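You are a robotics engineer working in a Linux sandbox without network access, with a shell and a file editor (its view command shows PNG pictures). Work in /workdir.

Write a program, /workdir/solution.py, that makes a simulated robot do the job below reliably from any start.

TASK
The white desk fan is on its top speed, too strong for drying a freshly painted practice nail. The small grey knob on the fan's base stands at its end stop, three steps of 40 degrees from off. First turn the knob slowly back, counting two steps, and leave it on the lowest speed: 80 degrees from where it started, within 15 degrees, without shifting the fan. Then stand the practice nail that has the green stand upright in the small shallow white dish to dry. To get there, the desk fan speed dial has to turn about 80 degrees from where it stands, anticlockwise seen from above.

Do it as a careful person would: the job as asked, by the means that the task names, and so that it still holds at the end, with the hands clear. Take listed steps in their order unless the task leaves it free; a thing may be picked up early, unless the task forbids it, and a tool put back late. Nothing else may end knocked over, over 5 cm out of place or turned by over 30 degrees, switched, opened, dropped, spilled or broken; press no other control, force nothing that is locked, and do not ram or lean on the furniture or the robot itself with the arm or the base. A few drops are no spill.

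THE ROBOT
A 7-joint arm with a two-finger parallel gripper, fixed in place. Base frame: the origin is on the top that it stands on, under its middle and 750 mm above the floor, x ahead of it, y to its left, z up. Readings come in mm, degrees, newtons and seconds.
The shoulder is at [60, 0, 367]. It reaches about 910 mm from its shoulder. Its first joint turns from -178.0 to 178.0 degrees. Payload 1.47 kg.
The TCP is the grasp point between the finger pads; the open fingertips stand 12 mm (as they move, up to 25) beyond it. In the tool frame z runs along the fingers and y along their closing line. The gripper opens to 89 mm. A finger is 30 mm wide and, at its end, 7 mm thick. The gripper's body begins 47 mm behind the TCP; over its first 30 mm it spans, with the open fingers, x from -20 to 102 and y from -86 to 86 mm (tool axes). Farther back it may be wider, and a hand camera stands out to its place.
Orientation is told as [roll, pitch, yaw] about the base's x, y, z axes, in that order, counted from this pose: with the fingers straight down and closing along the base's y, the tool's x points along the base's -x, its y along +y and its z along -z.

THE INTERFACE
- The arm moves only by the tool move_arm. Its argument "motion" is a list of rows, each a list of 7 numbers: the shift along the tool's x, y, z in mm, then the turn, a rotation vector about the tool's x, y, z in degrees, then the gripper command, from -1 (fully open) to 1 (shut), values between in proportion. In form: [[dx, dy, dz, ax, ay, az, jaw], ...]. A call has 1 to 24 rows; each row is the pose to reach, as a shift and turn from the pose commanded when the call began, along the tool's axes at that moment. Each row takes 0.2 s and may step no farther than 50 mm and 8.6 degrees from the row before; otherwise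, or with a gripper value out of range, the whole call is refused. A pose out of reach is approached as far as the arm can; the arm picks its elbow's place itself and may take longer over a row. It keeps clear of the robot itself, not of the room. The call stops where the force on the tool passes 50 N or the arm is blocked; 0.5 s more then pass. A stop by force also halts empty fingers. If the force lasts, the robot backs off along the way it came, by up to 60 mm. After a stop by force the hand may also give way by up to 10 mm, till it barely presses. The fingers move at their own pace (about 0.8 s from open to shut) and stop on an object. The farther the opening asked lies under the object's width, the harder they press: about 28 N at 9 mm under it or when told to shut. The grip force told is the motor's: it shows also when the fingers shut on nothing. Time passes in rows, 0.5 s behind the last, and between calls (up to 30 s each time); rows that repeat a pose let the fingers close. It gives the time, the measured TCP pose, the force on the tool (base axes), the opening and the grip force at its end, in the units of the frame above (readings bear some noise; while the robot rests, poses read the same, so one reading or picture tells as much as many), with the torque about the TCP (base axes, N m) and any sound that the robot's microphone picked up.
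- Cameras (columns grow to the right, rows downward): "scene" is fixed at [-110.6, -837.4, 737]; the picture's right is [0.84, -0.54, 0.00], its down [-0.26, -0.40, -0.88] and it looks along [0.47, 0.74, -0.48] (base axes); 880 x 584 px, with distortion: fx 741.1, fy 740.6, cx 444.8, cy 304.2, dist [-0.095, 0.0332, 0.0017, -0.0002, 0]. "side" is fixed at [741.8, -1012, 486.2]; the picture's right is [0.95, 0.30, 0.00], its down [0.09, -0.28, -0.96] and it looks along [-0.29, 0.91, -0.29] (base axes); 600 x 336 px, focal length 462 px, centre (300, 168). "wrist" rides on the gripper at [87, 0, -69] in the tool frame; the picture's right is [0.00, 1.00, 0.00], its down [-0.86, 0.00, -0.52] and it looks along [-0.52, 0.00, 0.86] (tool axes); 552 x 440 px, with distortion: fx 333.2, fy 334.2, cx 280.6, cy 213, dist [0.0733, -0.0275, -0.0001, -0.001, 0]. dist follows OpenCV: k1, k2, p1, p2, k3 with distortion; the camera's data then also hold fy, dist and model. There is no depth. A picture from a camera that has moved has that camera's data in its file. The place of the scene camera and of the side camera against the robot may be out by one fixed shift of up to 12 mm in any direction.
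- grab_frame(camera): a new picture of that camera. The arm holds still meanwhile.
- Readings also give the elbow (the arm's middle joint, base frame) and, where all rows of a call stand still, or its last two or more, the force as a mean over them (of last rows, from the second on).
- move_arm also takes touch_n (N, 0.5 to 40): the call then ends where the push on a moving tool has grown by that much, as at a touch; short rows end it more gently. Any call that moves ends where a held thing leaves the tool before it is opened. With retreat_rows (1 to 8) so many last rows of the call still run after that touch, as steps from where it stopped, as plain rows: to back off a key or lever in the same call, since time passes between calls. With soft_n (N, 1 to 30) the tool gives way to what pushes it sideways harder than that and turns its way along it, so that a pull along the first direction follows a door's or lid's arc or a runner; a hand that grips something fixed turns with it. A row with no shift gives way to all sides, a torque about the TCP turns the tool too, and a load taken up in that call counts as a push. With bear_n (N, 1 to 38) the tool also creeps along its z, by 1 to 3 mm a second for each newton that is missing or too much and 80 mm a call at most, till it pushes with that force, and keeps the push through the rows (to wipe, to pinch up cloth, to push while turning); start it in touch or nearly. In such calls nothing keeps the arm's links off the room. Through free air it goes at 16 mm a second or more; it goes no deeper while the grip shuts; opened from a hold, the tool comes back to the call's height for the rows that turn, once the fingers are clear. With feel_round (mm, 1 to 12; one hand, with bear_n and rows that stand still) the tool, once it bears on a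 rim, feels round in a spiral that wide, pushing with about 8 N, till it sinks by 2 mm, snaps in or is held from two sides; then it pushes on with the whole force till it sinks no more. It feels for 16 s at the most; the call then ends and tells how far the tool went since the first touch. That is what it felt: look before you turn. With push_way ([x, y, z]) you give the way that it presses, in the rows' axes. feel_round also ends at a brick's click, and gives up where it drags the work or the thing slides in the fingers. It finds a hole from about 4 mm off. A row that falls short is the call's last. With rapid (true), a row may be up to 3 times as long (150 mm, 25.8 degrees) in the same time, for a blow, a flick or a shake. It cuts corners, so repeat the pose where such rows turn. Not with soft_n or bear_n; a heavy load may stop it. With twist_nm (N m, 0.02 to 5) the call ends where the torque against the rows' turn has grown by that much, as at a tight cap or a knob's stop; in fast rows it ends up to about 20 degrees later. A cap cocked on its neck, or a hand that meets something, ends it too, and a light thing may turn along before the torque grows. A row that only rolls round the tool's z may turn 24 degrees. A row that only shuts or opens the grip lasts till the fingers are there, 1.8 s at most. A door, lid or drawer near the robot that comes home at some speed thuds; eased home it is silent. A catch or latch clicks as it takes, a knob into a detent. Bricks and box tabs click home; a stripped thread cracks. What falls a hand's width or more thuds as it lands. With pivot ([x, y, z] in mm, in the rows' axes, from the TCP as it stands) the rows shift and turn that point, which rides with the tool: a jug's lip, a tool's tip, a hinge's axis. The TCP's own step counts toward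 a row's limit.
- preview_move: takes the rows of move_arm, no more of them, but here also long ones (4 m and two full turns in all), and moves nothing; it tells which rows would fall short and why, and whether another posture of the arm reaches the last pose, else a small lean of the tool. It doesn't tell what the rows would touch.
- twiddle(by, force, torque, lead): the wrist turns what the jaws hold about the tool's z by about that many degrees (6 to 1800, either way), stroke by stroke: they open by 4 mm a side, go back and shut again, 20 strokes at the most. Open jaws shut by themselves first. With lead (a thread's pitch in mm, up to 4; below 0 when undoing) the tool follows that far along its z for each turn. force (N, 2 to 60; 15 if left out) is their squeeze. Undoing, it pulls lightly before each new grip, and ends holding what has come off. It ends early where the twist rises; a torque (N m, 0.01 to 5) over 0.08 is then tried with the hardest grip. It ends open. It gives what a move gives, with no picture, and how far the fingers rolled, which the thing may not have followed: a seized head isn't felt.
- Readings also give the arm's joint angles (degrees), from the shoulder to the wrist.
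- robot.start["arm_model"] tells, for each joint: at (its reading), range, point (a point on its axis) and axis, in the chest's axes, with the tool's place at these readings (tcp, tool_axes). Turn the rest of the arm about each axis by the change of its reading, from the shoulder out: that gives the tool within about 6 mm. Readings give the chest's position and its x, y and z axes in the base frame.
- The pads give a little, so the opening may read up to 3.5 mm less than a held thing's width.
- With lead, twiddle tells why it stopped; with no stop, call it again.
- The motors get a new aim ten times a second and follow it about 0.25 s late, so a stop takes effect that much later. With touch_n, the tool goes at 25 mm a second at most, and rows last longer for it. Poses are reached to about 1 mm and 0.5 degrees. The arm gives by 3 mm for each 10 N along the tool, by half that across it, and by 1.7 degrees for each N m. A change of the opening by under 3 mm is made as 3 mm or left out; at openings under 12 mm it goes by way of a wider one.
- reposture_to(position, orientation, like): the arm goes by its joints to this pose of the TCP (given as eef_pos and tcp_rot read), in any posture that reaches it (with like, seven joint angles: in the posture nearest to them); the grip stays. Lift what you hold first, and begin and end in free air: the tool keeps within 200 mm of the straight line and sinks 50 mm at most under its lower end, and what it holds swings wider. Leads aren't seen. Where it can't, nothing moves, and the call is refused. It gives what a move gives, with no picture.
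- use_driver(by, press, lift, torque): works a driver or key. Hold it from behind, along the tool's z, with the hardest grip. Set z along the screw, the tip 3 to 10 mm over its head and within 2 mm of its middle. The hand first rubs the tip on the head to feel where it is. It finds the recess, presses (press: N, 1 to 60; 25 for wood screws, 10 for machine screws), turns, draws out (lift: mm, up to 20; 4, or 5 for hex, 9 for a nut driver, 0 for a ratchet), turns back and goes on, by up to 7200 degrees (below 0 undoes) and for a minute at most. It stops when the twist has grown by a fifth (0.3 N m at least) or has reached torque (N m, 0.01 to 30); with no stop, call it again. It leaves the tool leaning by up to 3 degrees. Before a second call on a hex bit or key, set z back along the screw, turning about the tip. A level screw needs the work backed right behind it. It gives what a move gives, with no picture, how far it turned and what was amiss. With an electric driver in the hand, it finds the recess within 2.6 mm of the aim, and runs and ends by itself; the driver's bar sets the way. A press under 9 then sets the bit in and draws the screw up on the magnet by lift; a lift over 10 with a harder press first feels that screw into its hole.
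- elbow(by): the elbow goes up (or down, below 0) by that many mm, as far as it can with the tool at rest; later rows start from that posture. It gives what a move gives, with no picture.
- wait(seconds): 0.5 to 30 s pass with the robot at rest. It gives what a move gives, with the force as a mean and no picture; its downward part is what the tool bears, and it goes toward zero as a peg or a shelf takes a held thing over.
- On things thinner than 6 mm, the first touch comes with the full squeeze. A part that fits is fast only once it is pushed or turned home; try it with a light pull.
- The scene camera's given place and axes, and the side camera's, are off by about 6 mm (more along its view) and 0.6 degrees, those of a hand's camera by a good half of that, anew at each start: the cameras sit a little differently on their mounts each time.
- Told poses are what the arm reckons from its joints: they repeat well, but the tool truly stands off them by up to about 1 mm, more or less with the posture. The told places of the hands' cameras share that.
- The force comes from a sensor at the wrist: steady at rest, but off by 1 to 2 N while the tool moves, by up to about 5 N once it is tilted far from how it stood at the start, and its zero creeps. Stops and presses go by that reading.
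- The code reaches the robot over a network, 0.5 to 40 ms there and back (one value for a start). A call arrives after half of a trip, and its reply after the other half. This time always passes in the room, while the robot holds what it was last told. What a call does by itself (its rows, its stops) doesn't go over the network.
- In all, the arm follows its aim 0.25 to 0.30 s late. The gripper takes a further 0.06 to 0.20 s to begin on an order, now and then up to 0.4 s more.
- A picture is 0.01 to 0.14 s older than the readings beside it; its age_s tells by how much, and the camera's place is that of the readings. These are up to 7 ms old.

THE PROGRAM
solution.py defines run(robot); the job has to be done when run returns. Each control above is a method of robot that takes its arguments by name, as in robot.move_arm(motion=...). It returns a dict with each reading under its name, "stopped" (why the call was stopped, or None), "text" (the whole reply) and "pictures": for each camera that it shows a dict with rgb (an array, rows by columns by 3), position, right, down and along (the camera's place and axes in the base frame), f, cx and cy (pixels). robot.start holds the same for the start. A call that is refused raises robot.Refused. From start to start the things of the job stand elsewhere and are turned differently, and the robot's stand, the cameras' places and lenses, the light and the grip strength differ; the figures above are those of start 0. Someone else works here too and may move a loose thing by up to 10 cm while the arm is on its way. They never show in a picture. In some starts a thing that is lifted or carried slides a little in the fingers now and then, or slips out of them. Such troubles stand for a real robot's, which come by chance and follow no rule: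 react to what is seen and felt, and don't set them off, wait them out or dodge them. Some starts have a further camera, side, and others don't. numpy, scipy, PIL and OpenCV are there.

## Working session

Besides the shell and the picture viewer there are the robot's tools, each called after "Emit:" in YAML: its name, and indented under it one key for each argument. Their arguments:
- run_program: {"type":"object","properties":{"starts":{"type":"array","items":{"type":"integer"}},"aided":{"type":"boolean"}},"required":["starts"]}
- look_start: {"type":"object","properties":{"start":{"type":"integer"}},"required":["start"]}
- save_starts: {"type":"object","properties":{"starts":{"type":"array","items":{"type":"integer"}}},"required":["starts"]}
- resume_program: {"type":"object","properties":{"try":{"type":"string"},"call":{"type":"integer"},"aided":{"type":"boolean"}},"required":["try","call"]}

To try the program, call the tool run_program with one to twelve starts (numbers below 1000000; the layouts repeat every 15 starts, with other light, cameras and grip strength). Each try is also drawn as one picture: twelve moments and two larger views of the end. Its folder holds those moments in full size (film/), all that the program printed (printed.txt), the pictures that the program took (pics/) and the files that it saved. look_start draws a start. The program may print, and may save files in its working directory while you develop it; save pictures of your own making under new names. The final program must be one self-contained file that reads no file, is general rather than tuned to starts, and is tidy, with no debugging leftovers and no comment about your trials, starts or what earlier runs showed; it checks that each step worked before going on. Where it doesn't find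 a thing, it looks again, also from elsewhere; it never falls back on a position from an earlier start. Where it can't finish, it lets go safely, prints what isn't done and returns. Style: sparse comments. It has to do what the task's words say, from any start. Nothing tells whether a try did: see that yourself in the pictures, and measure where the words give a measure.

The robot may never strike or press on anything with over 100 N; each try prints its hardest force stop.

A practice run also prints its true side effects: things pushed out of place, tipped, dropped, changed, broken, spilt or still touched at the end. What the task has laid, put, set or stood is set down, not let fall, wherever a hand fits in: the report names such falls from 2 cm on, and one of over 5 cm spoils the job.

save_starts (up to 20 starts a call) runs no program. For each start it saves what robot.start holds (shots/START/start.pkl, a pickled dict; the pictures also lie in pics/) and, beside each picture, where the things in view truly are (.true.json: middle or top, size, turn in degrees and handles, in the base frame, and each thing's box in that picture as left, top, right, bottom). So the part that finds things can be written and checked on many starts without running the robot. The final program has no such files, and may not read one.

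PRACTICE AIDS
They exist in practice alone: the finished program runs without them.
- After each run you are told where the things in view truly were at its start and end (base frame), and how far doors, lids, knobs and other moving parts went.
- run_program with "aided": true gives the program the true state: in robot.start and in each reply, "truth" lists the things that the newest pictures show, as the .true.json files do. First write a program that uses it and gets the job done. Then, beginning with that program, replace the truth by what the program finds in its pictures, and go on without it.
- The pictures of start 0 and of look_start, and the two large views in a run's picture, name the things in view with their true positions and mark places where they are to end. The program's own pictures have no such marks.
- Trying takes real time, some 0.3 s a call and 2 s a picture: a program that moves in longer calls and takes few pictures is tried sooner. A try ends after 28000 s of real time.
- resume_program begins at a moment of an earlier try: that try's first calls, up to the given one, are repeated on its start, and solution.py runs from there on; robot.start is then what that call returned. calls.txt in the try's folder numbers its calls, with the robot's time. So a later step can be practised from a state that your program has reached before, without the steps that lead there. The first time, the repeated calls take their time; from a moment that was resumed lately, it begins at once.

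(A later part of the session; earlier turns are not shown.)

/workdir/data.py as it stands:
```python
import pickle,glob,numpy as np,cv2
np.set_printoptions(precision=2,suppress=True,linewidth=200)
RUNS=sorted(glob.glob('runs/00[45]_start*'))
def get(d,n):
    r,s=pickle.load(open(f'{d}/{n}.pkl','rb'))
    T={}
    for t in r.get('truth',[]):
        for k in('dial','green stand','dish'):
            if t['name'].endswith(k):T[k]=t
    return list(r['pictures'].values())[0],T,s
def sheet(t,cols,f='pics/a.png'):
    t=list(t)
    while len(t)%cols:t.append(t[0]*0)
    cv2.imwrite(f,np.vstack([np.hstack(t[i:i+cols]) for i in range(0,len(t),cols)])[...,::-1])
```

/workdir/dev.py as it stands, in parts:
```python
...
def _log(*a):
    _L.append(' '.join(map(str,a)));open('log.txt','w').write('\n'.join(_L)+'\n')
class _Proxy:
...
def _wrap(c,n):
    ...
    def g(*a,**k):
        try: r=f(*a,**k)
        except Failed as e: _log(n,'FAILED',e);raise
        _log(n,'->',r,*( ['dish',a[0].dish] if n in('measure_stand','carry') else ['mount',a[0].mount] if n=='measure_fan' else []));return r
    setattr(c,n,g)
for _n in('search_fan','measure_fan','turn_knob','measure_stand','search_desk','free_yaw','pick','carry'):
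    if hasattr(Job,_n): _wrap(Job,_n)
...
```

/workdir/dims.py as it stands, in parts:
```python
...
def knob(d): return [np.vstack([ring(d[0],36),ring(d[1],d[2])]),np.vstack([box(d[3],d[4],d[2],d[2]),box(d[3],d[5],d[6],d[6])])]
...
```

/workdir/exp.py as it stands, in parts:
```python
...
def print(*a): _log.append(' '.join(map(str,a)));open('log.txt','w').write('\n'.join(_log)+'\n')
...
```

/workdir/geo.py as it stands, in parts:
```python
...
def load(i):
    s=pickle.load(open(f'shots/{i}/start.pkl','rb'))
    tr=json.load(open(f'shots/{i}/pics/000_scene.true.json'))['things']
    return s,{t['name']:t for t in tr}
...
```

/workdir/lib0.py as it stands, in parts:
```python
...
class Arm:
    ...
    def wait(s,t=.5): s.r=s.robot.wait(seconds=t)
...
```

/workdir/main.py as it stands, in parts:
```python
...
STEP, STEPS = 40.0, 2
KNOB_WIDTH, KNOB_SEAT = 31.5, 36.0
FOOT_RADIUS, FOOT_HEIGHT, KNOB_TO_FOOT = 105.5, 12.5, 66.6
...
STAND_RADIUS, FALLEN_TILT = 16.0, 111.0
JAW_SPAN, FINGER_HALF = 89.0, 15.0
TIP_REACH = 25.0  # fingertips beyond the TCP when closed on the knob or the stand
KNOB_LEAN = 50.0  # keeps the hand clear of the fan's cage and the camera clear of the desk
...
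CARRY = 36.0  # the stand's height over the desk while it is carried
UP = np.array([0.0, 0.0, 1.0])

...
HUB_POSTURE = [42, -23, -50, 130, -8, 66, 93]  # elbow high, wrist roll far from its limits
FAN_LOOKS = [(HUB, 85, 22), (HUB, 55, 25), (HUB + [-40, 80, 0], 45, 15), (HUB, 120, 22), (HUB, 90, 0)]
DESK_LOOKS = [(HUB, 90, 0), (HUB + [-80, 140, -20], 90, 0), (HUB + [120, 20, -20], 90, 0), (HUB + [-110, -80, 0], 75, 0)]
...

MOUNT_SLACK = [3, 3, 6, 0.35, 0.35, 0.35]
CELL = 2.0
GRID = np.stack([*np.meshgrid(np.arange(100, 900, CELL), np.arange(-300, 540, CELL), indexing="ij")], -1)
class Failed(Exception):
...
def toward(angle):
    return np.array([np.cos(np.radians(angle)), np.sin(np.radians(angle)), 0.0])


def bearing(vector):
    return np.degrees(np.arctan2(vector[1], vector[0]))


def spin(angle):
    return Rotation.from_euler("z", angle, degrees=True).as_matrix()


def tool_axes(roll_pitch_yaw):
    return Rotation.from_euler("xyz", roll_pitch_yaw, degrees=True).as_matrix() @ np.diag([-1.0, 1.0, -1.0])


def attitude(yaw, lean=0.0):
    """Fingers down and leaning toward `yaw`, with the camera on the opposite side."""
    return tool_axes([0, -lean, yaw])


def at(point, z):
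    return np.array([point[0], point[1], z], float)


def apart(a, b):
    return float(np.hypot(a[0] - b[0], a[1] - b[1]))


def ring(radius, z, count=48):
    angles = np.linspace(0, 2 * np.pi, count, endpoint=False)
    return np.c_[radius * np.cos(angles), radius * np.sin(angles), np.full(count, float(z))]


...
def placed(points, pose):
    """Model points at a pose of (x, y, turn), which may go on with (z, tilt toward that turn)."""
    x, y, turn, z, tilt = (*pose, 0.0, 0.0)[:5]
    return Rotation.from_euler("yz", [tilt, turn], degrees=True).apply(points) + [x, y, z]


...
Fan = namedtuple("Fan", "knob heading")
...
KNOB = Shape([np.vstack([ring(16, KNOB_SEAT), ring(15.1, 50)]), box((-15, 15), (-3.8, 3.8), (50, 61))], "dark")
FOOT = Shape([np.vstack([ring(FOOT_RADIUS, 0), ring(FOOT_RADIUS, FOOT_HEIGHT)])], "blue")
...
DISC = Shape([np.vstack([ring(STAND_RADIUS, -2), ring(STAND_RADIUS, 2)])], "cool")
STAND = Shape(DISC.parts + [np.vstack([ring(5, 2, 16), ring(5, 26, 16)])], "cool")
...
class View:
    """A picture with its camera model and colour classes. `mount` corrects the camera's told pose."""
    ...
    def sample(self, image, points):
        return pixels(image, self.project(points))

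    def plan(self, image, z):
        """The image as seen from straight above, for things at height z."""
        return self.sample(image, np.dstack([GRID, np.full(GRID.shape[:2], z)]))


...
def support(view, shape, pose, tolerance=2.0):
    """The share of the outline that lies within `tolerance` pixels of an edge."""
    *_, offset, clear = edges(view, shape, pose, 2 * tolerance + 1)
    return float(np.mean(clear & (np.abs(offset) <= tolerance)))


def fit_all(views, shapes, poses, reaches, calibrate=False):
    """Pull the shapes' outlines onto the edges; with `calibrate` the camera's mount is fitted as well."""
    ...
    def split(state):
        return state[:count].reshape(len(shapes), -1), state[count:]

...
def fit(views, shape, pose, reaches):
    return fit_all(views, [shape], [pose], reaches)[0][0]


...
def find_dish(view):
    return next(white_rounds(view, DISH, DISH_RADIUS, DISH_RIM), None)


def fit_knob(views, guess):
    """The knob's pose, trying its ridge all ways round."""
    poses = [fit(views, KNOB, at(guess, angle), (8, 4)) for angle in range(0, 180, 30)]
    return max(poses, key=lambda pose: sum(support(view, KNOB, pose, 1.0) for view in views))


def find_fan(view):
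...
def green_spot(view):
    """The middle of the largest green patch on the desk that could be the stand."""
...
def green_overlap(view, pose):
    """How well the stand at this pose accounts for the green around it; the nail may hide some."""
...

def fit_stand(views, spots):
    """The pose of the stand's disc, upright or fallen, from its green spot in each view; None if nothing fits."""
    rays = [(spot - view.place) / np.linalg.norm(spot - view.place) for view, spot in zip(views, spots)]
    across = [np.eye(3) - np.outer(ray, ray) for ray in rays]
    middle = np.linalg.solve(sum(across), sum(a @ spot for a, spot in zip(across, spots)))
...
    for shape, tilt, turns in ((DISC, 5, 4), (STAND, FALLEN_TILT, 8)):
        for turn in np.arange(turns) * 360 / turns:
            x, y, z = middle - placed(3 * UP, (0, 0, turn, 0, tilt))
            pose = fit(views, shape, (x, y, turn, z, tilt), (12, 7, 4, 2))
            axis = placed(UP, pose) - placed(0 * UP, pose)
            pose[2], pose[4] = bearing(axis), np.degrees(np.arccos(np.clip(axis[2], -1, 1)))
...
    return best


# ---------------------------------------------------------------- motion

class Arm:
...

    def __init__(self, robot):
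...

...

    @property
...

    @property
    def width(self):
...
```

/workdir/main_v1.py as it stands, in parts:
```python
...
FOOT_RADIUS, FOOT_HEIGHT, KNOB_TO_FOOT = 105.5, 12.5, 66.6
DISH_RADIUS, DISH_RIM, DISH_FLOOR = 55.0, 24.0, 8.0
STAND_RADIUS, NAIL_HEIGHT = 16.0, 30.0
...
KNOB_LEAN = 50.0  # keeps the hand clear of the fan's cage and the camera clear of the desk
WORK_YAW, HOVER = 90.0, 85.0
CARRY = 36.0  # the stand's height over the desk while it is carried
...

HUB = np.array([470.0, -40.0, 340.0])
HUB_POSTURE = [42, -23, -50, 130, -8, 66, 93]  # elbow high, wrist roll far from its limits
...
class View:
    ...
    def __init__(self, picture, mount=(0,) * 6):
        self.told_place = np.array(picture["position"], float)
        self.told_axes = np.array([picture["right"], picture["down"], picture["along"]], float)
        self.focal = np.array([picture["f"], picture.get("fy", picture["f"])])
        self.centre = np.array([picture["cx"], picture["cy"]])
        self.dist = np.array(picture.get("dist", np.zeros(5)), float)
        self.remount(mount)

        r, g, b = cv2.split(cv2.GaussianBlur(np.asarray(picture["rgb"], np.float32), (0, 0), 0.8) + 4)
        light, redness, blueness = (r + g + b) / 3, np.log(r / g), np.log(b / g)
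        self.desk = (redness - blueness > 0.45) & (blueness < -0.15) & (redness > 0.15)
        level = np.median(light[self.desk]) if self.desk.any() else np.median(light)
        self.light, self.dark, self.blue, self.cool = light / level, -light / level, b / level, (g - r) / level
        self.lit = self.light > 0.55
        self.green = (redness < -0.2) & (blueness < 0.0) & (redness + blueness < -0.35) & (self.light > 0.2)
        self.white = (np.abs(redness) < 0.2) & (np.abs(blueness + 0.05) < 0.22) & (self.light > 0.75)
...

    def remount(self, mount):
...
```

```bash
cd /workdir && python - <<'E'
s=open('main.py').read()
a=s.index("def fit_stand(")
s=s[:a]+'''def fit_stand(views, spots):
    """The pose of the stand's disc, upright or fallen, from its green spot in each view; None if nothing fits."""
    rays = [(spot - view.place) / np.linalg.norm(spot - view.place) for view, spot in zip(views, spots)]
    across = [np.eye(3) - np.outer(ray, ray) for ray in rays]
    middle = np.linalg.solve(sum(across), sum(a @ spot for a, spot in zip(across, spots)))
    best, best_score = None, 0.0
    for shape, tilt, turns in ((DISC, 5, 4), (STAND, FALLEN_TILT, 8)):
        for turn in np.arange(turns) * 360 / turns:
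            x, y, z = middle - placed(3 * UP, (0, 0, turn, 0, tilt))
            pose = fit(views, shape, (x, y, turn, z, tilt), (12, 7, 4, 2))
            axis = placed(UP, pose) - placed(0 * UP, pose)
            pose[2], pose[4] = bearing(axis), np.degrees(np.arccos(np.clip(axis[2], -1, 1)))
            overlaps = [green_overlap(view, pose) for view in views]
            score = np.mean(overlaps) + 0.3 * np.mean([support(view, shape, pose, 1.0) for view in views])
            plausible = -6 < pose[3] < 45 and pose[3] + 28 * axis[2] > -6 and (shape is STAND or pose[4] < 50)
            if plausible and min(overlaps) > 0.45 and score > best_score:
                best, best_score = pose, score
    return best


# ---------------------------------------------------------------- motion

class Arm:
    """Keeps the commanded pose, so that moves can be given as a place, a yaw and a lean in the base frame."""

    def __init__(self, robot):
        self.robot, self.state = robot, robot.start
        self.jaw, self.yaw = -1.0, 0.0
        self.adopt_reading()

    def adopt_reading(self):
        _, pitch, yaw = self.state["tcp_rot"]
        self.place, self.axes = np.array(self.state["eef_pos"], float), tool_axes(self.state["tcp_rot"])
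        self.yaw, self.lean = self.yaw + (yaw - self.yaw + 180) % 360 - 180, -pitch

    @property
    def tip(self):
        return self.place + TIP_REACH * self.axes[:, 2]

    @property
    def width(self):
        return self.state["width"]

    def force(self):
        self.state = self.robot.wait(seconds=0.5)
        return np.array(self.state.get("mean force", self.state["ft_force"]), float)

    def follow(self, poses, **options):
        """Run through (place, yaw, lean) poses; False if something stopped the arm."""
        for i in range(0, len(poses), 24):
            part = poses[i:i + 24]
            rows = [[*(self.axes.T @ (place - self.place)).tolist(),
                     *Rotation.from_matrix(self.axes.T @ attitude(yaw, lean)).as_rotvec(degrees=True).tolist(), self.jaw]
                    for place, yaw, lean in part]
            self.state = self.robot.move_arm(motion=rows, **options)
            self.place, self.yaw, self.lean = part[-1]
            self.axes = attitude(self.yaw, self.lean)
            if self.state["stopped"]:
                self.adopt_reading()
                return False
        return True

    def line(self, tip, yaw=None, lean=None, pace=30.0):
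        """Poses that take the fingertips straight to `tip`."""
        start = np.r_[self.tip, self.yaw, self.lean]
        change = np.r_[tip, self.yaw if yaw is None else yaw, self.lean if lean is None else lean] - start
        count = int(max(np.linalg.norm(change[:3]) / pace, np.linalg.norm(change[3:]) / 7)) + 1
        steps = start + np.r_[np.arange(1, count + 1) / count, 1.0][:, None] * change
        return [(step[:3] - TIP_REACH * attitude(*step[3:])[:, 2], *step[3:]) for step in steps]

    def go(self, tip, yaw=None, lean=None, pace=30.0, **options):
        if not self.follow(self.line(tip, yaw, lean, pace), **options):
            raise Failed(f"the arm was {self.state['stopped']}")

    def feel(self, tip):
        """Creep toward `tip`; True if something is touched on the way."""
        return not self.follow(self.line(tip, pace=2.0), touch_n=3)

    def grip(self, opening):
        self.jaw = float(np.clip(1 - 2 * opening / JAW_SPAN, -1, 1))
        self.state = self.robot.move_arm(motion=[[0, 0, 0, 0, 0, 0, self.jaw]])

    def to_hub(self):
        """Swing to free air over the desk's middle and take up the working posture there."""
        if self.tip[1] > 100 and abs(self.lean) < 5:
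            self.go(at(self.tip, max(self.tip[2], HUB[2] - 20)))
        self.go(HUB, self.yaw + bearing(HUB) - bearing(self.place), 0)
        self.state = self.robot.reposture_to(position=self.place.tolist(), orientation=[0, 0, WORK_YAW], like=HUB_POSTURE)
        self.yaw, self.axes = WORK_YAW, attitude(WORK_YAW)
        if self.state["stopped"]:
            self.adopt_reading()
            raise Failed("the arm did not reach its working posture")


# ---------------------------------------------------------------- the job

class Job:
    def __init__(self, robot):
        self.robot, self.arm = robot, Arm(robot)
        self.mount = np.zeros(6)
        self.dish = None
        self.bare = np.zeros(GRID.shape[:2], bool)
        self.held_width = None

    def look(self, camera="wrist"):
        picture = self.robot.grab_frame(camera=camera)["pictures"][camera]
        return View(picture, self.mount) if camera == "wrist" else View(picture)

    def holds(self):
        return self.held_width is not None and abs(self.arm.width - self.held_width) < 3

    def let_go(self):
        """Set down what is held, open no wider than needed, and draw back."""
        arm = self.arm
        if self.holds():
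            arm.feel(at(arm.tip, -6))
        self.held_width = None
        if arm.tip[2] < 90:
            arm.grip(max(arm.width, 41 if arm.lean < 40 else KNOB_WIDTH + 20))
            arm.follow(arm.line(arm.tip - 60 * arm.axes[:, 2], pace=10.0))
        arm.grip(JAW_SPAN)

    # ---- the fan

    def search_fan(self):
        for camera in ("wrist", "scene"):
            for place, yaw, lean in FAN_LOOKS:
                self.arm.go(place, yaw, lean)
                fan = find_fan(self.look(camera))
                if fan is not None:
                    return fan
        raise Failed("the fan's knob was not found")

    def measure_fan(self, fan):
        """Knob and foot from three sides; their known sizes also calibrate the hand camera."""
        for _ in range(4):
            views = []
            for yaw in fan.heading + np.array([35, -35, 0]):
                self.arm.go(at(fan.knob - 110 * toward(yaw), 140), yaw, 12)
                views.append(self.look())
            seen = next(filter(None, map(find_fan, views[::-1])), None)
            if seen is None:
                fan = self.search_fan()
                continue
            guesses = [fit_knob(views, seen.knob), at(seen.knob + KNOB_TO_FOOT * toward(seen.heading), 0)]
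            (knob, foot), mount = fit_all(views, [KNOB, FOOT], guesses, (8, 4, 2, 2), calibrate=True)
            if apart(knob, fan.knob) < 40 and min(support(view, KNOB, knob) for view in views) > 0.75:
                self.mount = mount
                return Fan(knob, bearing(foot - knob))
            fan = seen
        raise Failed("the knob could not be measured")

    def turn_knob(self, fan, angle):
        """Grip the knob at a slant and carry the hand round the knob's own upright axis."""
        arm, seat = self.arm, at(fan.knob, KNOB_SEAT + 3)

        def tip(yaw, back=0.0):
            axes = attitude(yaw, KNOB_LEAN)
            return seat - FINGER_HALF * axes[:, 0] - back * axes[:, 2]

        yaw = fan.heading + 5 - angle / 2
        arm.grip(KNOB_WIDTH + 20)
        arm.go(tip(fan.heading, 90), fan.heading, KNOB_LEAN)
        arm.go(tip(yaw, 60), yaw)
        arm.go(tip(yaw), pace=6.0, touch_n=4)
        tare = arm.axes.T @ arm.force()
        arm.grip(KNOB_WIDTH - 16)
        if abs(arm.width - KNOB_WIDTH) > 2.5:
            raise Failed("the knob is not between the fingers")

        steps = max(1, round(abs(angle) / STEP))
        for _ in range(steps):
            for _ in range(4):
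                # Yield to any sideways pull, so that the fan stays where it is.
                pull = at(arm.force() - arm.axes @ tare, 0)
                if np.linalg.norm(pull) > 1.5:
                    seat += np.clip(0.2 * pull, -1.5, 1.5)
                yaws = yaw + np.linspace(0, angle / steps / 4, 6)
                if not arm.follow([(tip(y, TIP_REACH), y, KNOB_LEAN) for y in yaws], twist_nm=0.6):
                    raise Failed("the knob resists")
                yaw = yaws[-1]
            self.robot.wait(seconds=1.0)

    def slow_fan(self):
        self.arm.to_hub()
        fan = self.measure_fan(self.search_fan())
        left = STEP * STEPS
        goal = fan.knob[2] - fan.heading + left
        for _ in range(4):
            try:
                self.turn_knob(fan, left)
            except Failed as trouble:
                print(f"Looking at the knob again: {trouble}")
            self.let_go()
            fan = self.measure_fan(fan)
            # The ridge looks the same after half a turn.
            left = (goal - (fan.knob[2] - fan.heading) + 60) % 180 - 60
            if abs(left) < 8:
                return
        raise Failed(f"the knob is {abs(left):.0f} degrees off the lowest speed")

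    # ---- the nail

    def watch(self):
        """A new picture, noting the dish and the bare desk in it."""
        view = self.look()
        dish = find_dish(view)
        if dish is not None:
            self.dish = dish
        self.bare |= view.plan(view.desk, 0) > 0.5
        return view

    def search_desk(self):
        self.arm.to_hub()
        self.dish = spot = None
        self.bare[:] = False
        for place, yaw, lean in DESK_LOOKS:
            self.arm.go(place, yaw, lean)
            seen = green_spot(self.watch())
            spot = spot if seen is None else seen
            if spot is not None and self.dish is not None:
                return spot
        raise Failed("the dish was not found" if self.dish is None else "the green stand was not found")

    def measure_stand(self, spot):
        """The stand's pose from three pictures taken above it, starting at `spot`."""
        arm = self.arm
        for _ in range(5):
            if spot is None or self.dish is None or abs(arm.yaw - WORK_YAW) > 60:
                spot = self.search_desk()
            views, spots = [], []
            for offset in STAND_LOOKS:
                arm.go(at(spot, 0) + offset, WORK_YAW, 0)
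                views.append(self.watch())
                spots.append(green_spot(views[-1]))
                if spots[-1] is None or apart(spots[-1], spot) > 30:
                    break
            else:
                stand = fit_stand(views, spots)
                if stand is not None:
                    return stand
            spot = spots[-1]
        raise Failed("the green stand could not be made out")

    def free_yaw(self, stand, blocked):
        """The hand's direction that keeps the fingers, and then its body, over bare desk."""
        to_dish = np.linalg.norm(GRID - self.dish[:2], axis=2)
        taken = np.where(to_dish < DISH_RADIUS + 2, np.interp(to_dish, [30, 50], [0, 1]), ~self.bare)

        def cost(yaw):
            along, across = np.moveaxis((GRID - stand[:2]) @ spin(yaw)[:2, :2], -1, 0)
            fingers = (np.abs(along) < FINGER_HALF + 4) & (np.abs(np.abs(across) - 29) < 8)
            body = (along > -115) & (along < 55) & (np.abs(across) < 90)
            tried = sum(abs(yaw - other) < 25 for other in blocked)
            return 10 * taken[fingers].mean() + taken[body].mean() + abs(yaw - WORK_YAW) / 300 + 3 * tried

        return min((yaw for yaw in range(30, 211, 15) if yaw > bearing(stand) + 20), key=cost)

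    def confirm(self, stand):
        view = self.look()
        if view.sample(view.green, placed(ring(11, 0), stand)).mean() < 0.35:
            raise Failed("the green stand is no longer where it was")

    def pick(self, stand, blocked):
        """Take the stand by its disc, away from the wet paint. Returns how far it hangs below the fingertips."""
        arm, disc = self.arm, at(stand, stand[3])
        fallen, in_dish = stand[4] > 50, apart(stand, self.dish) < DISH_RADIUS
        if fallen:
            yaw = bearing(disc) + np.clip((stand[2] + 180 - bearing(disc) + 8) % 360 - 8, 5, 340)
            lean = GRIP_LEAN
        else:
            yaw, lean = self.free_yaw(stand, blocked), 0.0
        way = attitude(yaw, lean)[:, 2]
        arm.grip(2 * STAND_RADIUS + 14)
        arm.go(at(disc, arm.tip[2]), yaw)
        arm.go(disc - 58 * way, yaw, lean, touch_n=6)
        self.confirm(stand)
        if arm.follow(arm.line(disc - 10 * way, pace=8.0), touch_n=4):
            touched = arm.feel(disc + (5 if fallen else 10) * way)
        else:
            touched = True
        short = (disc - arm.tip) @ way
        if touched:
            arm.go(arm.tip - 2 * way)
        self.confirm(stand)
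        if short > 1 and not (in_dish and short < 22):
            blocked.append(yaw)
            raise Failed("something is in the fingers' way")
        # Where the dish's slope keeps the fingers off the disc, they take the nail's edges instead.
        arm.grip(20 if short < -1 else 6)
        if not 12 < arm.width < 36 or (short < -1 and arm.width < 26):
            raise Failed("the stand is not between the fingers")
        self.held_width = arm.width
        return arm.tip[2] - placed(DISC.parts[0], stand)[:, 2].min() if fallen or short > -1 else 0.0

    def carry(self, hang, righting):
        """Bring the nail to the dish's floor, passing just above the other things, and turn it up by `righting`."""
        arm, home, height = self.arm, self.arm.tip, CARRY + hang
        lean = arm.lean - righting
        # A leaning hand is kept to the robot's right, where the air is free.
        yaw = bearing(self.dish) + 270 if righting else max(arm.yaw, bearing(self.dish) + 20)
        for _ in range(4):
            goal = self.dish
            arm.go(at(arm.tip, height), lean=0, pace=8.0)
            arm.go(at(goal, height), yaw, pace=15.0)
            dish = find_dish(self.look())
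            if dish is None:
                dish = find_dish(self.look("scene"))
            if dish is None or not self.holds():
                break
            self.dish = dish
            if apart(dish, goal) < 4:
                if righting:
                    arm.go(arm.tip, lean=lean)
                arm.feel(at(goal, hang - 6))
                if arm.tip[2] < DISH_FLOOR + hang + 7 or not self.holds():
                    return
        if self.holds():
            arm.go(at(arm.tip, height), lean=0, pace=8.0)
            arm.go(at(home, height), pace=15.0)
        raise Failed("the nail did not get to the dish's floor")

    def dry_nail(self):
        spot, blocked = None, []
        for _ in range(10):
            stand = self.measure_stand(spot)
            if apart(stand, self.dish) < DISH_FLAT - STAND_RADIUS + 3 and stand[4] < 15:
                return
            try:
                righting = np.clip(stand[4] - 33, 0, GRIP_LEAN + 56) if stand[4] > 50 else 0.0
                self.carry(self.pick(stand, blocked), righting)
            except Failed as trouble:
                print(f"Looking for the nail again: {trouble}")
            spot = self.arm.tip
            self.let_go()
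            self.arm.go(at(self.arm.tip, STAND_LOOKS[0][2]), lean=0)
        raise Failed("the nail could not be stood in the dish")


def run(robot):
    job = Job(robot)
    steps = [(job.slow_fan, "turning the fan down to its lowest speed"), (job.dry_nail, "standing the green nail in the dish")]
    for k, (step, _) in enumerate(steps):
        try:
            step()
        except (Failed, robot.Refused) as trouble:
            job.let_go()
            print(f"Not done: {'; '.join(name for _, name in steps[k:])} ({trouble}).")
            return
    print("Done: the fan is on its lowest speed and the green nail stands in the dish.")
'''
s=s.replace("DISH_RADIUS, DISH_RIM, DISH_FLOOR = 55.0, 24.0, 8.0","DISH_RADIUS, DISH_FLAT, DISH_RIM, DISH_FLOOR = 55.0, 32.0, 24.0, 8.0")
s=s.replace("WORK_YAW, HOVER = 90.0, 85.0","GRIP_LEAN = 22.0  # for a fallen stand, which is then turned up by leaning the other way\nWORK_YAW = 90.0")
s=s.replace("HUB = np.array([470.0, -40.0, 340.0])","HUB = np.array([470.0, -40.0, 315.0])")
s=s.replace("\nMOUNT_SLACK","STAND_LOOKS = np.array([[-45, -35, 130], [60, -35, 130], [0, 15, 130]], float)\n\nMOUNT_SLACK",1)
s=s.replace("        self.pale = (redness > -0.15) & (blueness > -0.35) & (self.light > 0.35) & ~self.desk\n","")
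open('main.py','w').write(s)
d=open('dev.py').read()
d=d.replace("'watch','search_desk'","'measure_stand','search_desk'").replace("n in('watch','carry')","n in('measure_stand','carry')")
open('dev.py','w').write(d)
E
sed -n 1,40p main.py
cat > drop2.py <<'E'

RMIN,RMAX,COUNT=22,62,7
def run(robot):
    robot=_Proxy(robot);job=Job(robot);arm=job.arm
    def truth():
        r=robot.grab_frame(camera='wrist');T={}
        for t in r['truth']:
            if t['name'].endswith('green stand'):T['n']=t
            if t['name'].endswith('dish'):T['d']=t
        return T
    ms=Job.measure_stand
    def measure(self,spot):
        st=ms(self,spot);T=truth();n=T['n']
        _log('  MEAS',robot.n,st,'err',placed(13.5*UP,st)-n['centre'],'tilt',n['tilt'],'r',round(apart(st,self.dish)),'dish',T.get('d',{}).get('centre'));return st
    Job.measure_stand=measure
    arm.to_hub();job.measure_fan(job.search_fan())
    rng=np.random.default_rng(int(abs(robot.start['eef_pos'][0]*10))+SEED)
    spot=None
    for it in range(COUNT):
        for _ in range(3):
            st=job.measure_stand(spot)
            try: h=job.pick(st,[]);break
            except Failed:
                job.let_go();spot=None
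        else: return
        r=rng.uniform(RMIN,RMAX);a=rng.uniform(0,180)
        try:
            arm.go(at(arm.tip,h+CARRY),pace=8.);arm.go(at(job.dish+r*toward(a),h+CARRY),pace=15.)
        except Failed: pass
        arm.grip(44);job.held_width=None;arm.force();job.let_go()
        _log('DROP',round(r),round(a))
        try: job.dry_nail()
        except Failed as e:
            job.let_go();_log('GAVE UP',e);return
        spot=job.dish
SEED=0
E
cat main.py dev.py drop2.py > solution.py; python -c "import solution"
```

```text
"""Turn the desk fan down to its lowest speed, then stand the green practice nail in the white dish."""
from collections import namedtuple

import cv2
import numpy as np
from scipy.ndimage import map_coordinates
from scipy.optimize import least_squares
from scipy.spatial.transform import Rotation

# Lengths are in mm, angles in degrees, forces in N; the desk top is z = 0.
STEP, STEPS = 40.0, 2
KNOB_WIDTH, KNOB_SEAT = 31.5, 36.0
FOOT_RADIUS, FOOT_HEIGHT, KNOB_TO_FOOT = 105.5, 12.5, 66.6
DISH_RADIUS, DISH_FLAT, DISH_RIM, DISH_FLOOR = 55.0, 32.0, 24.0, 8.0
STAND_RADIUS, FALLEN_TILT = 16.0, 111.0

JAW_SPAN, FINGER_HALF = 89.0, 15.0
TIP_REACH = 25.0  # fingertips beyond the TCP when closed on the knob or the stand
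KNOB_LEAN = 50.0  # keeps the hand clear of the fan's cage and the camera clear of the desk
GRIP_LEAN = 22.0  # for a fallen stand, which is then turned up by leaning the other way
WORK_YAW = 90.0
CARRY = 36.0  # the stand's height over the desk while it is carried
UP = np.array([0.0, 0.0, 1.0])

HUB = np.array([470.0, -40.0, 315.0])
HUB_POSTURE = [42, -23, -50, 130, -8, 66, 93]  # elbow high, wrist roll far from its limits
FAN_LOOKS = [(HUB, 85, 22), (HUB, 55, 25), (HUB + [-40, 80, 0], 45, 15), (HUB, 120, 22), (HUB, 90, 0)]
DESK_LOOKS = [(HUB, 90, 0), (HUB + [-80, 140, -20], 90, 0), (HUB + [120, 20, -20], 90, 0), (HUB + [-110, -80, 0], 75, 0)]
STAND_LOOKS = np.array([[-45, -35, 130], [60, -35, 130], [0, 15, 130]], float)

MOUNT_SLACK = [3, 3, 6, 0.35, 0.35, 0.35]
CELL = 2.0
GRID = np.stack([*np.meshgrid(np.arange(100, 900, CELL), np.arange(-300, 540, CELL), indexing="ij")], -1)


class Failed(Exception):
    pass


# ---------------------------------------------------------------- geometry
```

Emit:
run_program:
  starts: [0,7,2]
  aided: true

```text
start 0: the program ran to its end; ended at 655 s after 500 calls; force stops 0; side effects: none; picture: runs/009_start0/film.png
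truly, at the start (base frame, mm): desk fan speed dial middle [635.0, 303.0, 48.0], turned to 120.0 degrees (shut 0.0, open 120.0); practice nail on a green stand middle [376.0, 122.0, 16.0], turned -36.0 degrees; trinket dish middle [443.0, -28.0, 12.0], turned 47.0 degrees
truly, at the end (base frame, mm): desk fan speed dial middle [635.0, 303.0, 48.0], turned to 120.0 degrees (shut 0.0, open 120.0); practice nail on a green stand middle [446.0, -38.0, 24.0], turned 128.0 degrees; trinket dish middle [445.0, -37.0, 12.0], turned 45.0 degrees; practice nail on a black stand middle [275.0, 182.0, 16.0], turned 90.0 degrees; blue gel pot lid middle [349.0, 265.0, 19.0], turned 14.0 degrees; blue gel pot middle [349.0, 265.0, 11.0], turned 14.0 degrees; practice nail on a white stand middle [220.0, 182.0, 16.0], turned 90.0 degrees; pink gel pot lid middle [287.0, 273.0, 19.0], turned 2.0 degrees; pink gel pot middle [287.0, 273.0, 11.0], turned 2.0 degrees; kettle switch middle [417.0, 338.0, 38.0], turned to 0.0 degrees (shut 0.0, open 14.0); red gel pot lid middle [225.0, 265.0, 19.0], turned -10.0 degrees; red gel pot middle [225.0, 265.0, 11.0], turned -10.0 degrees; desk fan vanes middle [651.0, 324.0, 266.0], turned to 2780727.6 degrees (shut 0.0, open 180.0); manicure case middle [112.0, 206.0, 5.0], turned 93.0 degrees; desk fan middle [671.0, 361.0, 201.0], turned -30.0 degrees
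truly, parts that move: desk fan speed dial turns from 0 (shut) to 120 (open) degrees: 120 at the start, 120 to 120 on the way, 120 at the end; desk fan vanes turns from 0 (shut) to 180 (open) degrees: 35277.1 at the start, 35277.1 to 2.78073e+06 on the way, 2.78073e+06 at the end; kettle switch turns from 0 (shut) to 14 (open) degrees: 0 at the start, 0 to 0 on the way, 0 at the end; kettle lid turns from 0 (shut) to 82 (open) degrees: -0 at the start, -0 to -0 on the way, -0 at the end; blue case clasp button slides from 0 (shut) to 2 (open) mm: -0 at the start, -0 to -0 on the way, -0 at the end; blue set large clipper elastic slides from 0 (shut) to 6 (open) mm: 2.4 at the start, 2.4 to 2.4 on the way, 2.4 at the end; blue set large nail clipper lever turns from 0 (shut) to 174 (open) degrees: -0 at the start, -0 to -0 on the way, -0 at the end; blue set large nail clipper jaw turns from 0 (shut) to 2 (open) degrees: -0 at the start, -0 to -0 on the way, -0 at the end
Looking for the nail again: the green stand is no longer where it was
Looking for the nail again: the green stand is no longer where it was
Looking for the nail again: the green stand is no longer where it was
Looking for the nail again: the green stand is no longer where it was
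Looking for the nail again: the green stand is no longer where it was

start 7: the program crashed; ended at 358 s after 269 calls; force stops 0; side effects: green tip tipped; picture: runs/009_start7/film.png
truly, at the start (base frame, mm): desk fan speed dial middle [685.0, 303.0, 48.0], turned to 120.0 degrees (shut 0.0, open 120.0); practice nail on a green stand middle [370.0, 105.0, 16.0], turned 125.0 degrees; trinket dish middle [301.0, -23.0, 12.0], turned -99.0 degrees
truly, at the end (base frame, mm): desk fan speed dial middle [685.0, 303.0, 48.0], turned to 120.0 degrees (shut 0.0, open 120.0); practice nail on a green stand middle [224.0, 17.0, 11.0], turned 81.0 degrees; trinket dish middle [314.0, -21.0, 12.0], turned -93.0 degrees; practice nail on a black stand middle [325.0, 182.0, 16.0], turned 90.0 degrees; practice nail on a white stand middle [270.0, 182.0, 16.0], turned 90.0 degrees; blue gel pot lid middle [399.0, 265.0, 19.0], turned 14.0 degrees; blue gel pot middle [399.0, 265.0, 11.0], turned 14.0 degrees; desk fan vanes middle [701.0, 324.0, 266.0], turned to 1531687.9 degrees (shut 0.0, open 180.0); pink gel pot lid middle [337.0, 273.0, 19.0], turned 2.0 degrees; pink gel pot middle [337.0, 273.0, 11.0], turned 2.0 degrees
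truly, parts that move: desk fan speed dial turns from 0 (shut) to 120 (open) degrees: 120 at the start, 120 to 120 on the way, 120 at the end; desk fan vanes turns from 0 (shut) to 180 (open) degrees: 36289 at the start, 36289 to 1.53169e+06 on the way, 1.53169e+06 at the end; kettle switch turns from 0 (shut) to 14 (open) degrees: 0 at the start, 0 to 0 on the way, 0 at the end; kettle lid turns from 0 (shut) to 82 (open) degrees: -0 at the start, -0 to -0 on the way, -0 at the end; blue case clasp button slides from 0 (shut) to 2 (open) mm: -0 at the start, -0 to -0 on the way, -0 at the end; blue set large clipper elastic slides from 0 (shut) to 6 (open) mm: 2.4 at the start, 2.4 to 2.4 on the way, 2.4 at the end; blue set large nail clipper lever turns from 0 (shut) to 174 (open) degrees: -0 at the start, -0 to -0 on the way, -0 at the end; blue set large nail clipper jaw turns from 0 (shut) to 2 (open) degrees: -0 at the start, -0 to -0 on the way, -0 at the end
Looking for the nail again: the stand is not between the fingers
Looking for the nail again: the stand is not between the fingers
Traceback (most recent call last):
  File "solution.py", line 695, in run
    try: job.dry_nail()
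         ~~~~~~~~~~~~^^
  File "solution.py", line 609, in dry_nail
    stand = self.measure_stand(spot)
  File "solution.py", line 676, in measure
    st=ms(self,spot);T=truth();n=T['n']
  File "solution.py", line 656, in g
    try: r=f(*a,**k)
           ~^^^^^^^^
  File "solution.py", line 513, in measure_stand
    spot = self.search_desk()
  File "solution.py", line 656, in g
    try: r=f(*a,**k)
           ~^^^^^^^^
  File "solution.py", line 497, in search_desk
    self.arm.to_hub()
    ~~~~~~~~~~~~~~~^^
  File "solution.py", line 371, in to_hub
    self.state = self.robot.reposture_to(position=self.place.tolist(), orientation=[0, 0, WORK_YAW], like=HUB_POSTURE)
                 ~~~~~~~~~~~~~~~~~~~~~~~^^^^^^^^^^^^^^^^^^^^^^^^^^^^^^^^^^^^^^^^^^^^^^^^^^^^^^^^^^^^^^^^^^^^^^^^^^^^^^
  File "solution.py", line 647, in g
    r=f(**kw);s.n+=1
Refused: it found no way there; nothing moved

start 2: the program ran to its end; ended at 516 s after 387 calls; force stops 0; side effects: none; picture: runs/009_start2/film.png
truly, at the start (base frame, mm): desk fan speed dial middle [685.0, 303.0, 48.0], turned to 120.0 degrees (shut 0.0, open 120.0); practice nail on a green stand middle [452.0, 185.0, 16.0], turned -139.0 degrees; trinket dish middle [706.0, -74.0, 12.0], turned 3.0 degrees; practice nail on a black stand middle [325.0, 182.0, 16.0], turned 90.0 degrees; practice nail on a white stand middle [270.0, 182.0, 16.0], turned 90.0 degrees; blue gel pot lid middle [399.0, 265.0, 19.0], turned 14.0 degrees; pink gel pot lid middle [337.0, 273.0, 19.0], turned 2.0 degrees; kettle lid middle [415.0, 436.0, 215.0], turned to -0.0 degrees (shut 0.0, open 82.0); red gel pot lid middle [275.0, 265.0, 19.0], turned -10.0 degrees; blue gel pot middle [399.0, 265.0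, 11.0], turned 14.0 degrees; pink gel pot middle [337.0, 273.0, 11.0], turned 2.0 degrees; red gel pot middle [275.0, 265.0, 11.0], turned -10.0 degrees; blue case clasp button middle [194.0, 208.0, 8.0], slid to -0.0 (shut 0.0, open 2.0); kettle switch middle [467.0, 338.0, 38.0], turned to 0.0 degrees (shut 0.0, open 14.0); blue set large clipper elastic middle [176.0, 192.0, 6.0], slid to 2.4 (shut 0.0, open 6.0); blue set large nail clipper lever middle [176.0, 197.0, 7.0], turned to -0.0 degrees (shut 0.0, open 174.0)
truly, at the end (base frame, mm): desk fan speed dial middle [685.0, 303.0, 48.0], turned to 120.0 degrees (shut 0.0, open 120.0); practice nail on a green stand middle [716.0, -70.0, 24.0], turned 177.0 degrees; trinket dish middle [706.0, -74.0, 12.0], turned 3.0 degrees; desk fan vanes middle [701.0, 324.0, 266.0], turned to 2196339.5 degrees (shut 0.0, open 180.0); desk fan middle [721.0, 361.0, 201.0], turned -30.0 degrees
truly, parts that move: desk fan speed dial turns from 0 (shut) to 120 (open) degrees: 120 at the start, 120 to 120 on the way, 120 at the end; kettle lid turns from 0 (shut) to 82 (open) degrees: -0 at the start, -0 to -0 on the way, -0 at the end; blue case clasp button slides from 0 (shut) to 2 (open) mm: -0 at the start, -0 to -0 on the way, -0 at the end; kettle switch turns from 0 (shut) to 14 (open) degrees: 0 at the start, 0 to 0 on the way, 0 at the end; blue set large clipper elastic slides from 0 (shut) to 6 (open) mm: 2.4 at the start, 2.4 to 2.4 on the way, 2.4 at the end; blue set large nail clipper lever turns from 0 (shut) to 174 (open) degrees: -0 at the start, -0 to -0 on the way, -0 at the end; desk fan vanes turns from 0 (shut) to 180 (open) degrees: 39282.5 at the start, 39282.5 to 2.19634e+06 on the way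, 2.19634e+06 at the end; blue set large nail clipper jaw turns from 0 (shut) to 2 (open) degrees: -0 at the start, -0 to -0 on the way, -0 at the end
```

```bash
cd /workdir && cat > sm.sh <<'E'
for d in "$@"; do echo "== $d"; grep -E 'DROP|FAILED|MEAS|GAVE' $d/log.txt | sed -E 's/  +/ /g; s/the green stand //' | awk '/DROP/{print; n=0; skip=0; next} {print}' | cut -c1-125; done
E
bash sm.sh runs/009_start0 runs/009_start7 runs/009_start2 | awk '{ if ($0 ~ /MEAS/ && $0 ~ /tilt 0 r [0-5] /) printf "ok "; else print }'
```

```text
== runs/009_start0
 MEAS 21 [377.2 120.9 82.2 3.1 0.2] err [ 1.2 -1.1 0.6] tilt 0 r 166 dish [443.0, -28.0, 12.0]
DROP 48 104
 MEAS 48 [428.2 -24. -79.3 24.3 113.7] err [ 0.5 -2.1 -0.1] tilt 111 r 17 dish [443.0, -28.0, 12.0]
 MEAS 78 [444. -37.2 35.4 12. 2.9] err [ 1.5 -0.8 1.5] tilt 0 r 8 dish [443.0, -28.0, 12.0]
 MEAS 85 [444.2 -37.1 72.5 11.5 6.3] err [1.6 0.3 1. ] tilt 0 r 7 dish [443.0, -28.0, 12.0]
DROP 29 65
 MEAS 112 [442.1 -16. 84.5 11.1 2.1] err [ 1.1 -0.5 0.6] tilt 0 r 14 dish [443.0, -28.0, 12.0]
 MEAS 119 [ 441.9 -15.9 -176.8 11.1 1. ] err [ 0.6 -0.9 0.6] tilt 0 r 14 dish [443.0, -28.0, 12.0]
DROP 50 20
 MEAS 146 [491.1 -12.1 83.1 27.4 0.6] err [ 1.1 -1. 0.9] tilt 0 r 51 dish [442.0, -28.0, 12.0]
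ok ok DROP 46 156
 MEAS 204 [432.8 -29.5 61.5 12.1 1.8] err [ 1. -1.1 1.6] tilt 0 r 11 dish [443.0, -28.0, 12.0]
 MEAS 211 [432.7 -29.2 86.8 11.2 4.5] err [ 0.8 -0.2 0.7] tilt 0 r 11 dish [443.0, -28.0, 12.0]
DROP 58 28
 MEAS 238 [516.2 15.1 21.4 14.8 111.7] err [ 1.9 -0.3 -1.2] tilt 111 r 88 dish [441.0, -30.0, 12.0]
pick FAILED is no longer where it was
 MEAS 260 [516.3 15. 21.3 15.2 111.5] err [ 2. -0.4 -0.7] tilt 111 r 88 dish [441.0, -30.0, 12.0]
pick FAILED is no longer where it was
 MEAS 282 [516.3 14.8 21.2 15.3 111.6] err [ 2. -0.7 -0.6] tilt 111 r 88 dish [441.0, -30.0, 12.0]
pick FAILED is no longer where it was
 MEAS 304 [516.3 14.8 21.3 15.5 111.7] err [ 2. -0.6 -0.5] tilt 111 r 88 dish [441.0, -30.0, 12.0]
pick FAILED is no longer where it was
 MEAS 326 [516.1 14.9 21.2 15.4 111.6] err [ 1.8 -0.6 -0.6] tilt 111 r 88 dish [441.0, -30.0, 12.0]
pick FAILED is no longer where it was
 MEAS 348 [516.3 14.6 21.3 15.8 111.5] err [ 2. -0.9 -0.1] tilt 111 r 88 dish [441.0, -30.0, 12.0]
 MEAS 377 [441.7 -46.2 61.8 11.3 3.7] err [ 1.1 -0.5 0.8] tilt 0 r 15 dish [441.0, -30.0, 12.0]
 MEAS 384 [441.8 -46.2 81.5 10.4 8.5] err [ 1.1 0.8 -0.2] tilt 0 r 15 dish [441.0, -30.0, 12.0]
DROP 49 139
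 MEAS 411 [402. -0.1 -97.9 26.5 0.3] err [ 1. -1.2 -0. ] tilt 0 r 51 dish [441.0, -30.0, 12.0]
ok ok DROP 42 107
 MEAS 469 [434. -0.3 -55.5 18.1 16.3] err [2.1 0.5 2. ] tilt 27 r 32 dish [441.0, -30.0, 12.0]
ok == runs/009_start7
 MEAS 21 [369.7 102.8 82. 3.9 1.8] err [-0.3 -1.7 1.4] tilt 0 r 146 dish [301.0, -23.0, 12.0]
DROP 39 143
 MEAS 48 [274.1 -3.8 -15.7 16.6 31.3] err [ 1.8 0.3 -0.9] tilt 29 r 34 dish [301.0, -23.0, 12.0]
pick FAILED the stand is not between the fingers
 MEAS 67 [274.1 -6.8 -24.9 18.1 34. ] err [ 1. -1. 0.3] tilt 32 r 35 dish [302.0, -26.0, 12.0]
pick FAILED the stand is not between the fingers
 MEAS 86 [274. -13.5 -9. 19.7 25.8] err [-0.2 -0.4 2.9] tilt 33 r 35 dish [307.0, -24.0, 12.0]
ok ok DROP 26 48
 MEAS 147 [320.9 -10.2 118.1 12.4 4.7] err [-0.6 -1.2 1.9] tilt 0 r 16 dish [312.0, -21.0, 12.0]
 MEAS 154 [320.8 -10.3 26.4 13.1 2. ] err [ 0.2 -2.1 2.6] tilt 0 r 15 dish [312.0, -21.0, 12.0]
DROP 59 52
 MEAS 181 [384.4 54.7 45. 16.6 98.9] err [-0.2 -1.9 -0.5] tilt 98 r 106 dish [312.0, -20.0, 12.0]
 MEAS 210 [310.4 -33.4 115.9 13.1 5.1] err [-1.1 -1.3 2.5] tilt 0 r 11 dish [312.0, -20.0, 12.0]
 MEAS 217 [310.5 -33.1 34.8 12.9 1.7] err [-0.2 -1.9 2.4] tilt 0 r 11 dish [312.0, -20.0, 12.0]
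DROP 25 63
 MEAS 244 [322.5 -13.7 33.5 12.9 2.2] err [-0. -1.4 2.4] tilt 0 r 14 dish [313.0, -21.0, 12.0]
 MEAS 251 [322.6 -14. 176.1 13.3 0.9] err [-0.6 -1.9 2.8] tilt 0 r 13 dish [313.0, -21.0, 12.0]
DROP 56 162
== runs/009_start2
 MEAS 22 [452.7 185. -88.7 3.5 0.7] err [ 0.7 -0.2 1. ] tilt 0 r 364 dish [706.0, -74.0, 12.0]
DROP 32 171
 MEAS 50 [493.5 149.3 57.8 3.6 1.5] err [0.7 0.6 1.1] tilt 0 r 310 dish [706.0, -74.0, 12.0]
ok ok pick FAILED the stand is not between the fingers
 MEAS 104 [713.2 -74.5 25.5 12.7 2.2] err [ 1.7 -0.3 2.2] tilt 0 r 6 dish [706.0, -74.0, 12.0]
pick FAILED the stand is not between the fingers
 MEAS 127 [713.9 -76.3 85.6 12.9 5.8] err [1. 1. 2.4] tilt 0 r 6 dish [707.0, -74.0, 12.0]
DROP 59 122
 MEAS 154 [682.9 -27.7 67.6 26.8 0.2] err [0.9 0.4 0.3] tilt 0 r 53 dish [707.0, -74.0, 12.0]
ok ok DROP 49 116
 MEAS 221 [704.6 -61.4 121.3 11.6 4.1] err [0.1 0.4 1.1] tilt 0 r 13 dish [707.0, -74.0, 12.0]
 MEAS 228 [704.8 -61.7 63.1 12.3 3.1] err [ 1.1 -0. 1.8] tilt 0 r 13 dish [707.0, -74.0, 12.0]
DROP 58 160
 MEAS 255 [625.6 -54.3 177.3 15.8 111.9] err [ 0.1 0.3 -0.2] tilt 111 r 85 dish [708.0, -73.0, 12.0]
 MEAS 285 [707.7 -92.5 119.4 12.4 5.9] err [-0. 0.7 1.8] tilt 0 r 19 dish [708.0, -73.0, 12.0]
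 MEAS 292 [707.8 -92.2 122. 12. 6.9] err [-0.1 1.2 1.4] tilt 0 r 19 dish [708.0, -73.0, 12.0]
DROP 33 156
 MEAS 319 [697.5 -62.5 55.7 12.8 4.9] err [2.1 0.4 2.2] tilt 0 r 16 dish [708.0, -74.0, 12.0]
 MEAS 326 [697.3 -61.8 147.2 11. 2.4] err [0.8 0.5 0.5] tilt 0 r 16 dish [708.0, -74.0, 12.0]
DROP 31 159
 MEAS 353 [694.7 -66.4 63.1 12.1 4. ] err [1.1 0.5 1.6] tilt 0 r 15 dish [708.0, -73.0, 12.0]
 MEAS 360 [ 694.6 -66.6 -176.6 12.2 0.9] err [ 0.3 -0.6 1.7] tilt 0 r 15 dish [708.0, -73.0, 12.0]
DROP 49 4
 MEAS 387 [716.7 -70.8 33.6 12.8 2.5] err [ 1.2 -0.5 2.3] tilt 0 r 10 dish [706.0, -74.0, 12.0]
```

```bash
cd /workdir && c(){ sed -E 's/F \[([^]]*)\]/F[\1]/; s/  +/ /g; s/stopped in row/STOP/; s/: the force on the tool.*//' | cut -c1-150; }; grep -B9 -m1 'not between' runs/009_start7/log.txt | c; echo; grep -B6 -m1 'not between' runs/009_start2/log.txt | c; echo; tail -13 runs/009_start7/log.txt | c; echo;  grep -B9 -m1 'no longer' runs/009_start0/log.txt | c; cat > t4.py <<'E'
import pickle,sys,re,cv2,numpy as np
from data import sheet
t=[]
for a in sys.argv[1:]:
    d,n=a.split(':');r=pickle.load(open(f'runs/{d}/c{n}.pkl','rb'));im=list(r['pictures'].values())[0]['rgb']
    t.append(cv2.resize(im,(552,440)))
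sheet(t,min(len(t),3))
E
```

```text
free_yaw -> 60
 #49 move 1 68.0 [279.1, 17.6, 154.7] [ 0 0 90] F[0.23, -0.25, -0.36] w 45.6 [ 58 -65 -71 172 -68 67 140] 
 #50 move 6 69.8 [273.8, -3.9, 154.5] [ 0 0 60] F[0.4, -0.2, -0.1] w 45.6 [ 49 -63 -69 174 -67 65 163] 
 #51 move 3 72.8 [273.7, -4.1, 99.3] [ 0 0 60] F[0.1, -0.4, -0.2] w 45.6 [ 59 -53 -90 173 -84 53 170] 
 #52 pic wrist
 #53 move 8 75.5 [274.0, -3.6, 51.5] [ 0 0 60] F[0.0, -0.3, 0.1] w 45.6 [ 66 -72 -109 169 -105 69 175] 
 #54 move 12 78.4 [274.3, -3.8, 31.5] [ 0 0 60] F[0.2, -0.1, -0.5] w 45.6 [ 67 -77 -115 168 -112 72 175] 
 #55 pic wrist
 #56 move 1 79.6 [273.9, -2.8, 32.7] [ 0 0 60] F[0.01, 0.72, 1.82] w 37.2 [ 67 -77 -115 168 -112 72 176] 
pick FAILED the stand is not between the fingers

 #85 pic wrist
 #86 move 8 116.2 [708.6, -73.7, 47.2] [ 0 0 90] F[-0.3, 0.1, -0.3] w 46.1 [ 8 61 -21 75 24 49 71] 
 #87 move 12 118.6 [708.9, -73.6, 34.9] [ 0 0 90] F[-0.8, -0.1, 0.7] w 46.1 [ 8 62 -20 74 25 48 71] STOP 9
 #88 move 2 119.5 [708.5, -73.4, 37.1] [ 0 0 90] F[-0.2, 0.3, -0.4] w 46.1 [ 8 62 -21 74 25 48 71] 
 #89 pic wrist
 #90 move 1 120.7 [710.0, -73.7, 40.1] [ 0 0 90] F[-0.44, 0.23, 2.03] w 20.0 [ 8 62 -21 74 25 48 71] 
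pick FAILED the stand is not between the fingers

 #258 move 2 343.7 [323.0, -14.0, 39.8] [ 0 0 45] F[0.3, -0.2, 0.1] w 45.6 [ 9 18 2 162 59 -1 87] 
 #259 pic wrist
 #260 move 1 344.8 [323.0, -14.0, 39.7] [ 0 0 45] F[0.37, -0.21, 0.23] w 18.8 [ 9 18 2 162 59 -1 87] 
pick -> 3.8283519041408027
 #261 move 5 346.4 [322.9, -14.3, 64.7] [ 0 0 45] F[0.7, -0.3, 0.5] w 18.4 [ 28 10 -20 167 41 5 103] 
 #262 move 6 348.1 [258.2, -5.5, 64.9] [ 0 0 45] F[0.6, -0.3, 0.2] w 18.4 [ 19 5 0 175 67 0 87] 
 #263 move 1 349.3 [258.3, -5.5, 64.8] [ 0 0 45] F[0.57, -0.24, 0.31] w 44.4 [ 20 5 0 175 67 0 87] 
 #264 wait 0 350.3 [258.3, -5.5, 64.8] [ 0 0 45] F[0.49, -0.21, 0.36] w 44.4 [ 20 5 0 175 67 0 87] 
 #265 move 1 351.1 [258.3, -5.5, 64.8] [ 0 0 45] F[0.5, -0.21, 0.37] w 44.4 [ 20 5 0 175 67 0 87] 
 #266 move 8 353.7 [258.0, -4.9, 82.0] [ 0 0 45] F[0.1, -0.5, 0.2] w 44.0 [116 33 -87 174 84 33 81] 
 #267 move 1 355.1 [258.0, -4.8, 81.9] [ 0 0 45] F[0.15, -0.41, 0.12] w 88.8 [115 33 -87 174 84 33 81] 
DROP 56 162
 #268 move 12 358.0 [470.0, -39.9, 296.8] [ 0 0 41] F[0.3, -0.1, 0.3] w 88.8 [ 92 37 -108 129 38 69 103] 

 #238 pic wrist
 MEAS 238 [516.2 15.1 21.4 14.8 111.7] err [ 1.9 -0.3 -1.2] tilt 111 r 88 dish [441.0, -30.0, 12.0]
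 #239 move 1 299.4 [522.2, 32.8, 154.8] [ 0 0 90] F[-0.33, -0.32, 0.04] w 46.1 [ 42 19 -38 129 20 37 80] 
 #240 move 17 303.3 [516.2, 15.4, 154.8] [ 0 0 -159] F[-0.2, -0.5, 0.1] w 46.1 [ 22 15 -19 131 8 35 -25] 
 #241 move 5 306.8 [545.5, 26.0, 91.6] [ 0 -22 -159] F[-0.8, -0.7, -0.3] w 46.1 [ 22 41 -19 101 7 61 -21] 
 #242 pic wrist
 #243 move 7 309.5 [528.0, 19.6, 47.0] [ 0 -22 -159] F[-0.2, -0.7, -0.7] w 46.1 [ 22 44 -18 105 8 54 -22] 
 #244 move 9 311.8 [523.7, 17.4, 33.4] [ 0 -22 -159] F[-0.4, -1.0, -0.4] w 46.1 [ 21 45 -18 106 9 52 -22] 
 #245 pic wrist
pick FAILED the green stand is no longer where it was
```

```bash
cd /workdir && python t4.py 009_start0:245 009_start0:242 009_start7:55
```

```text
(no output)
```

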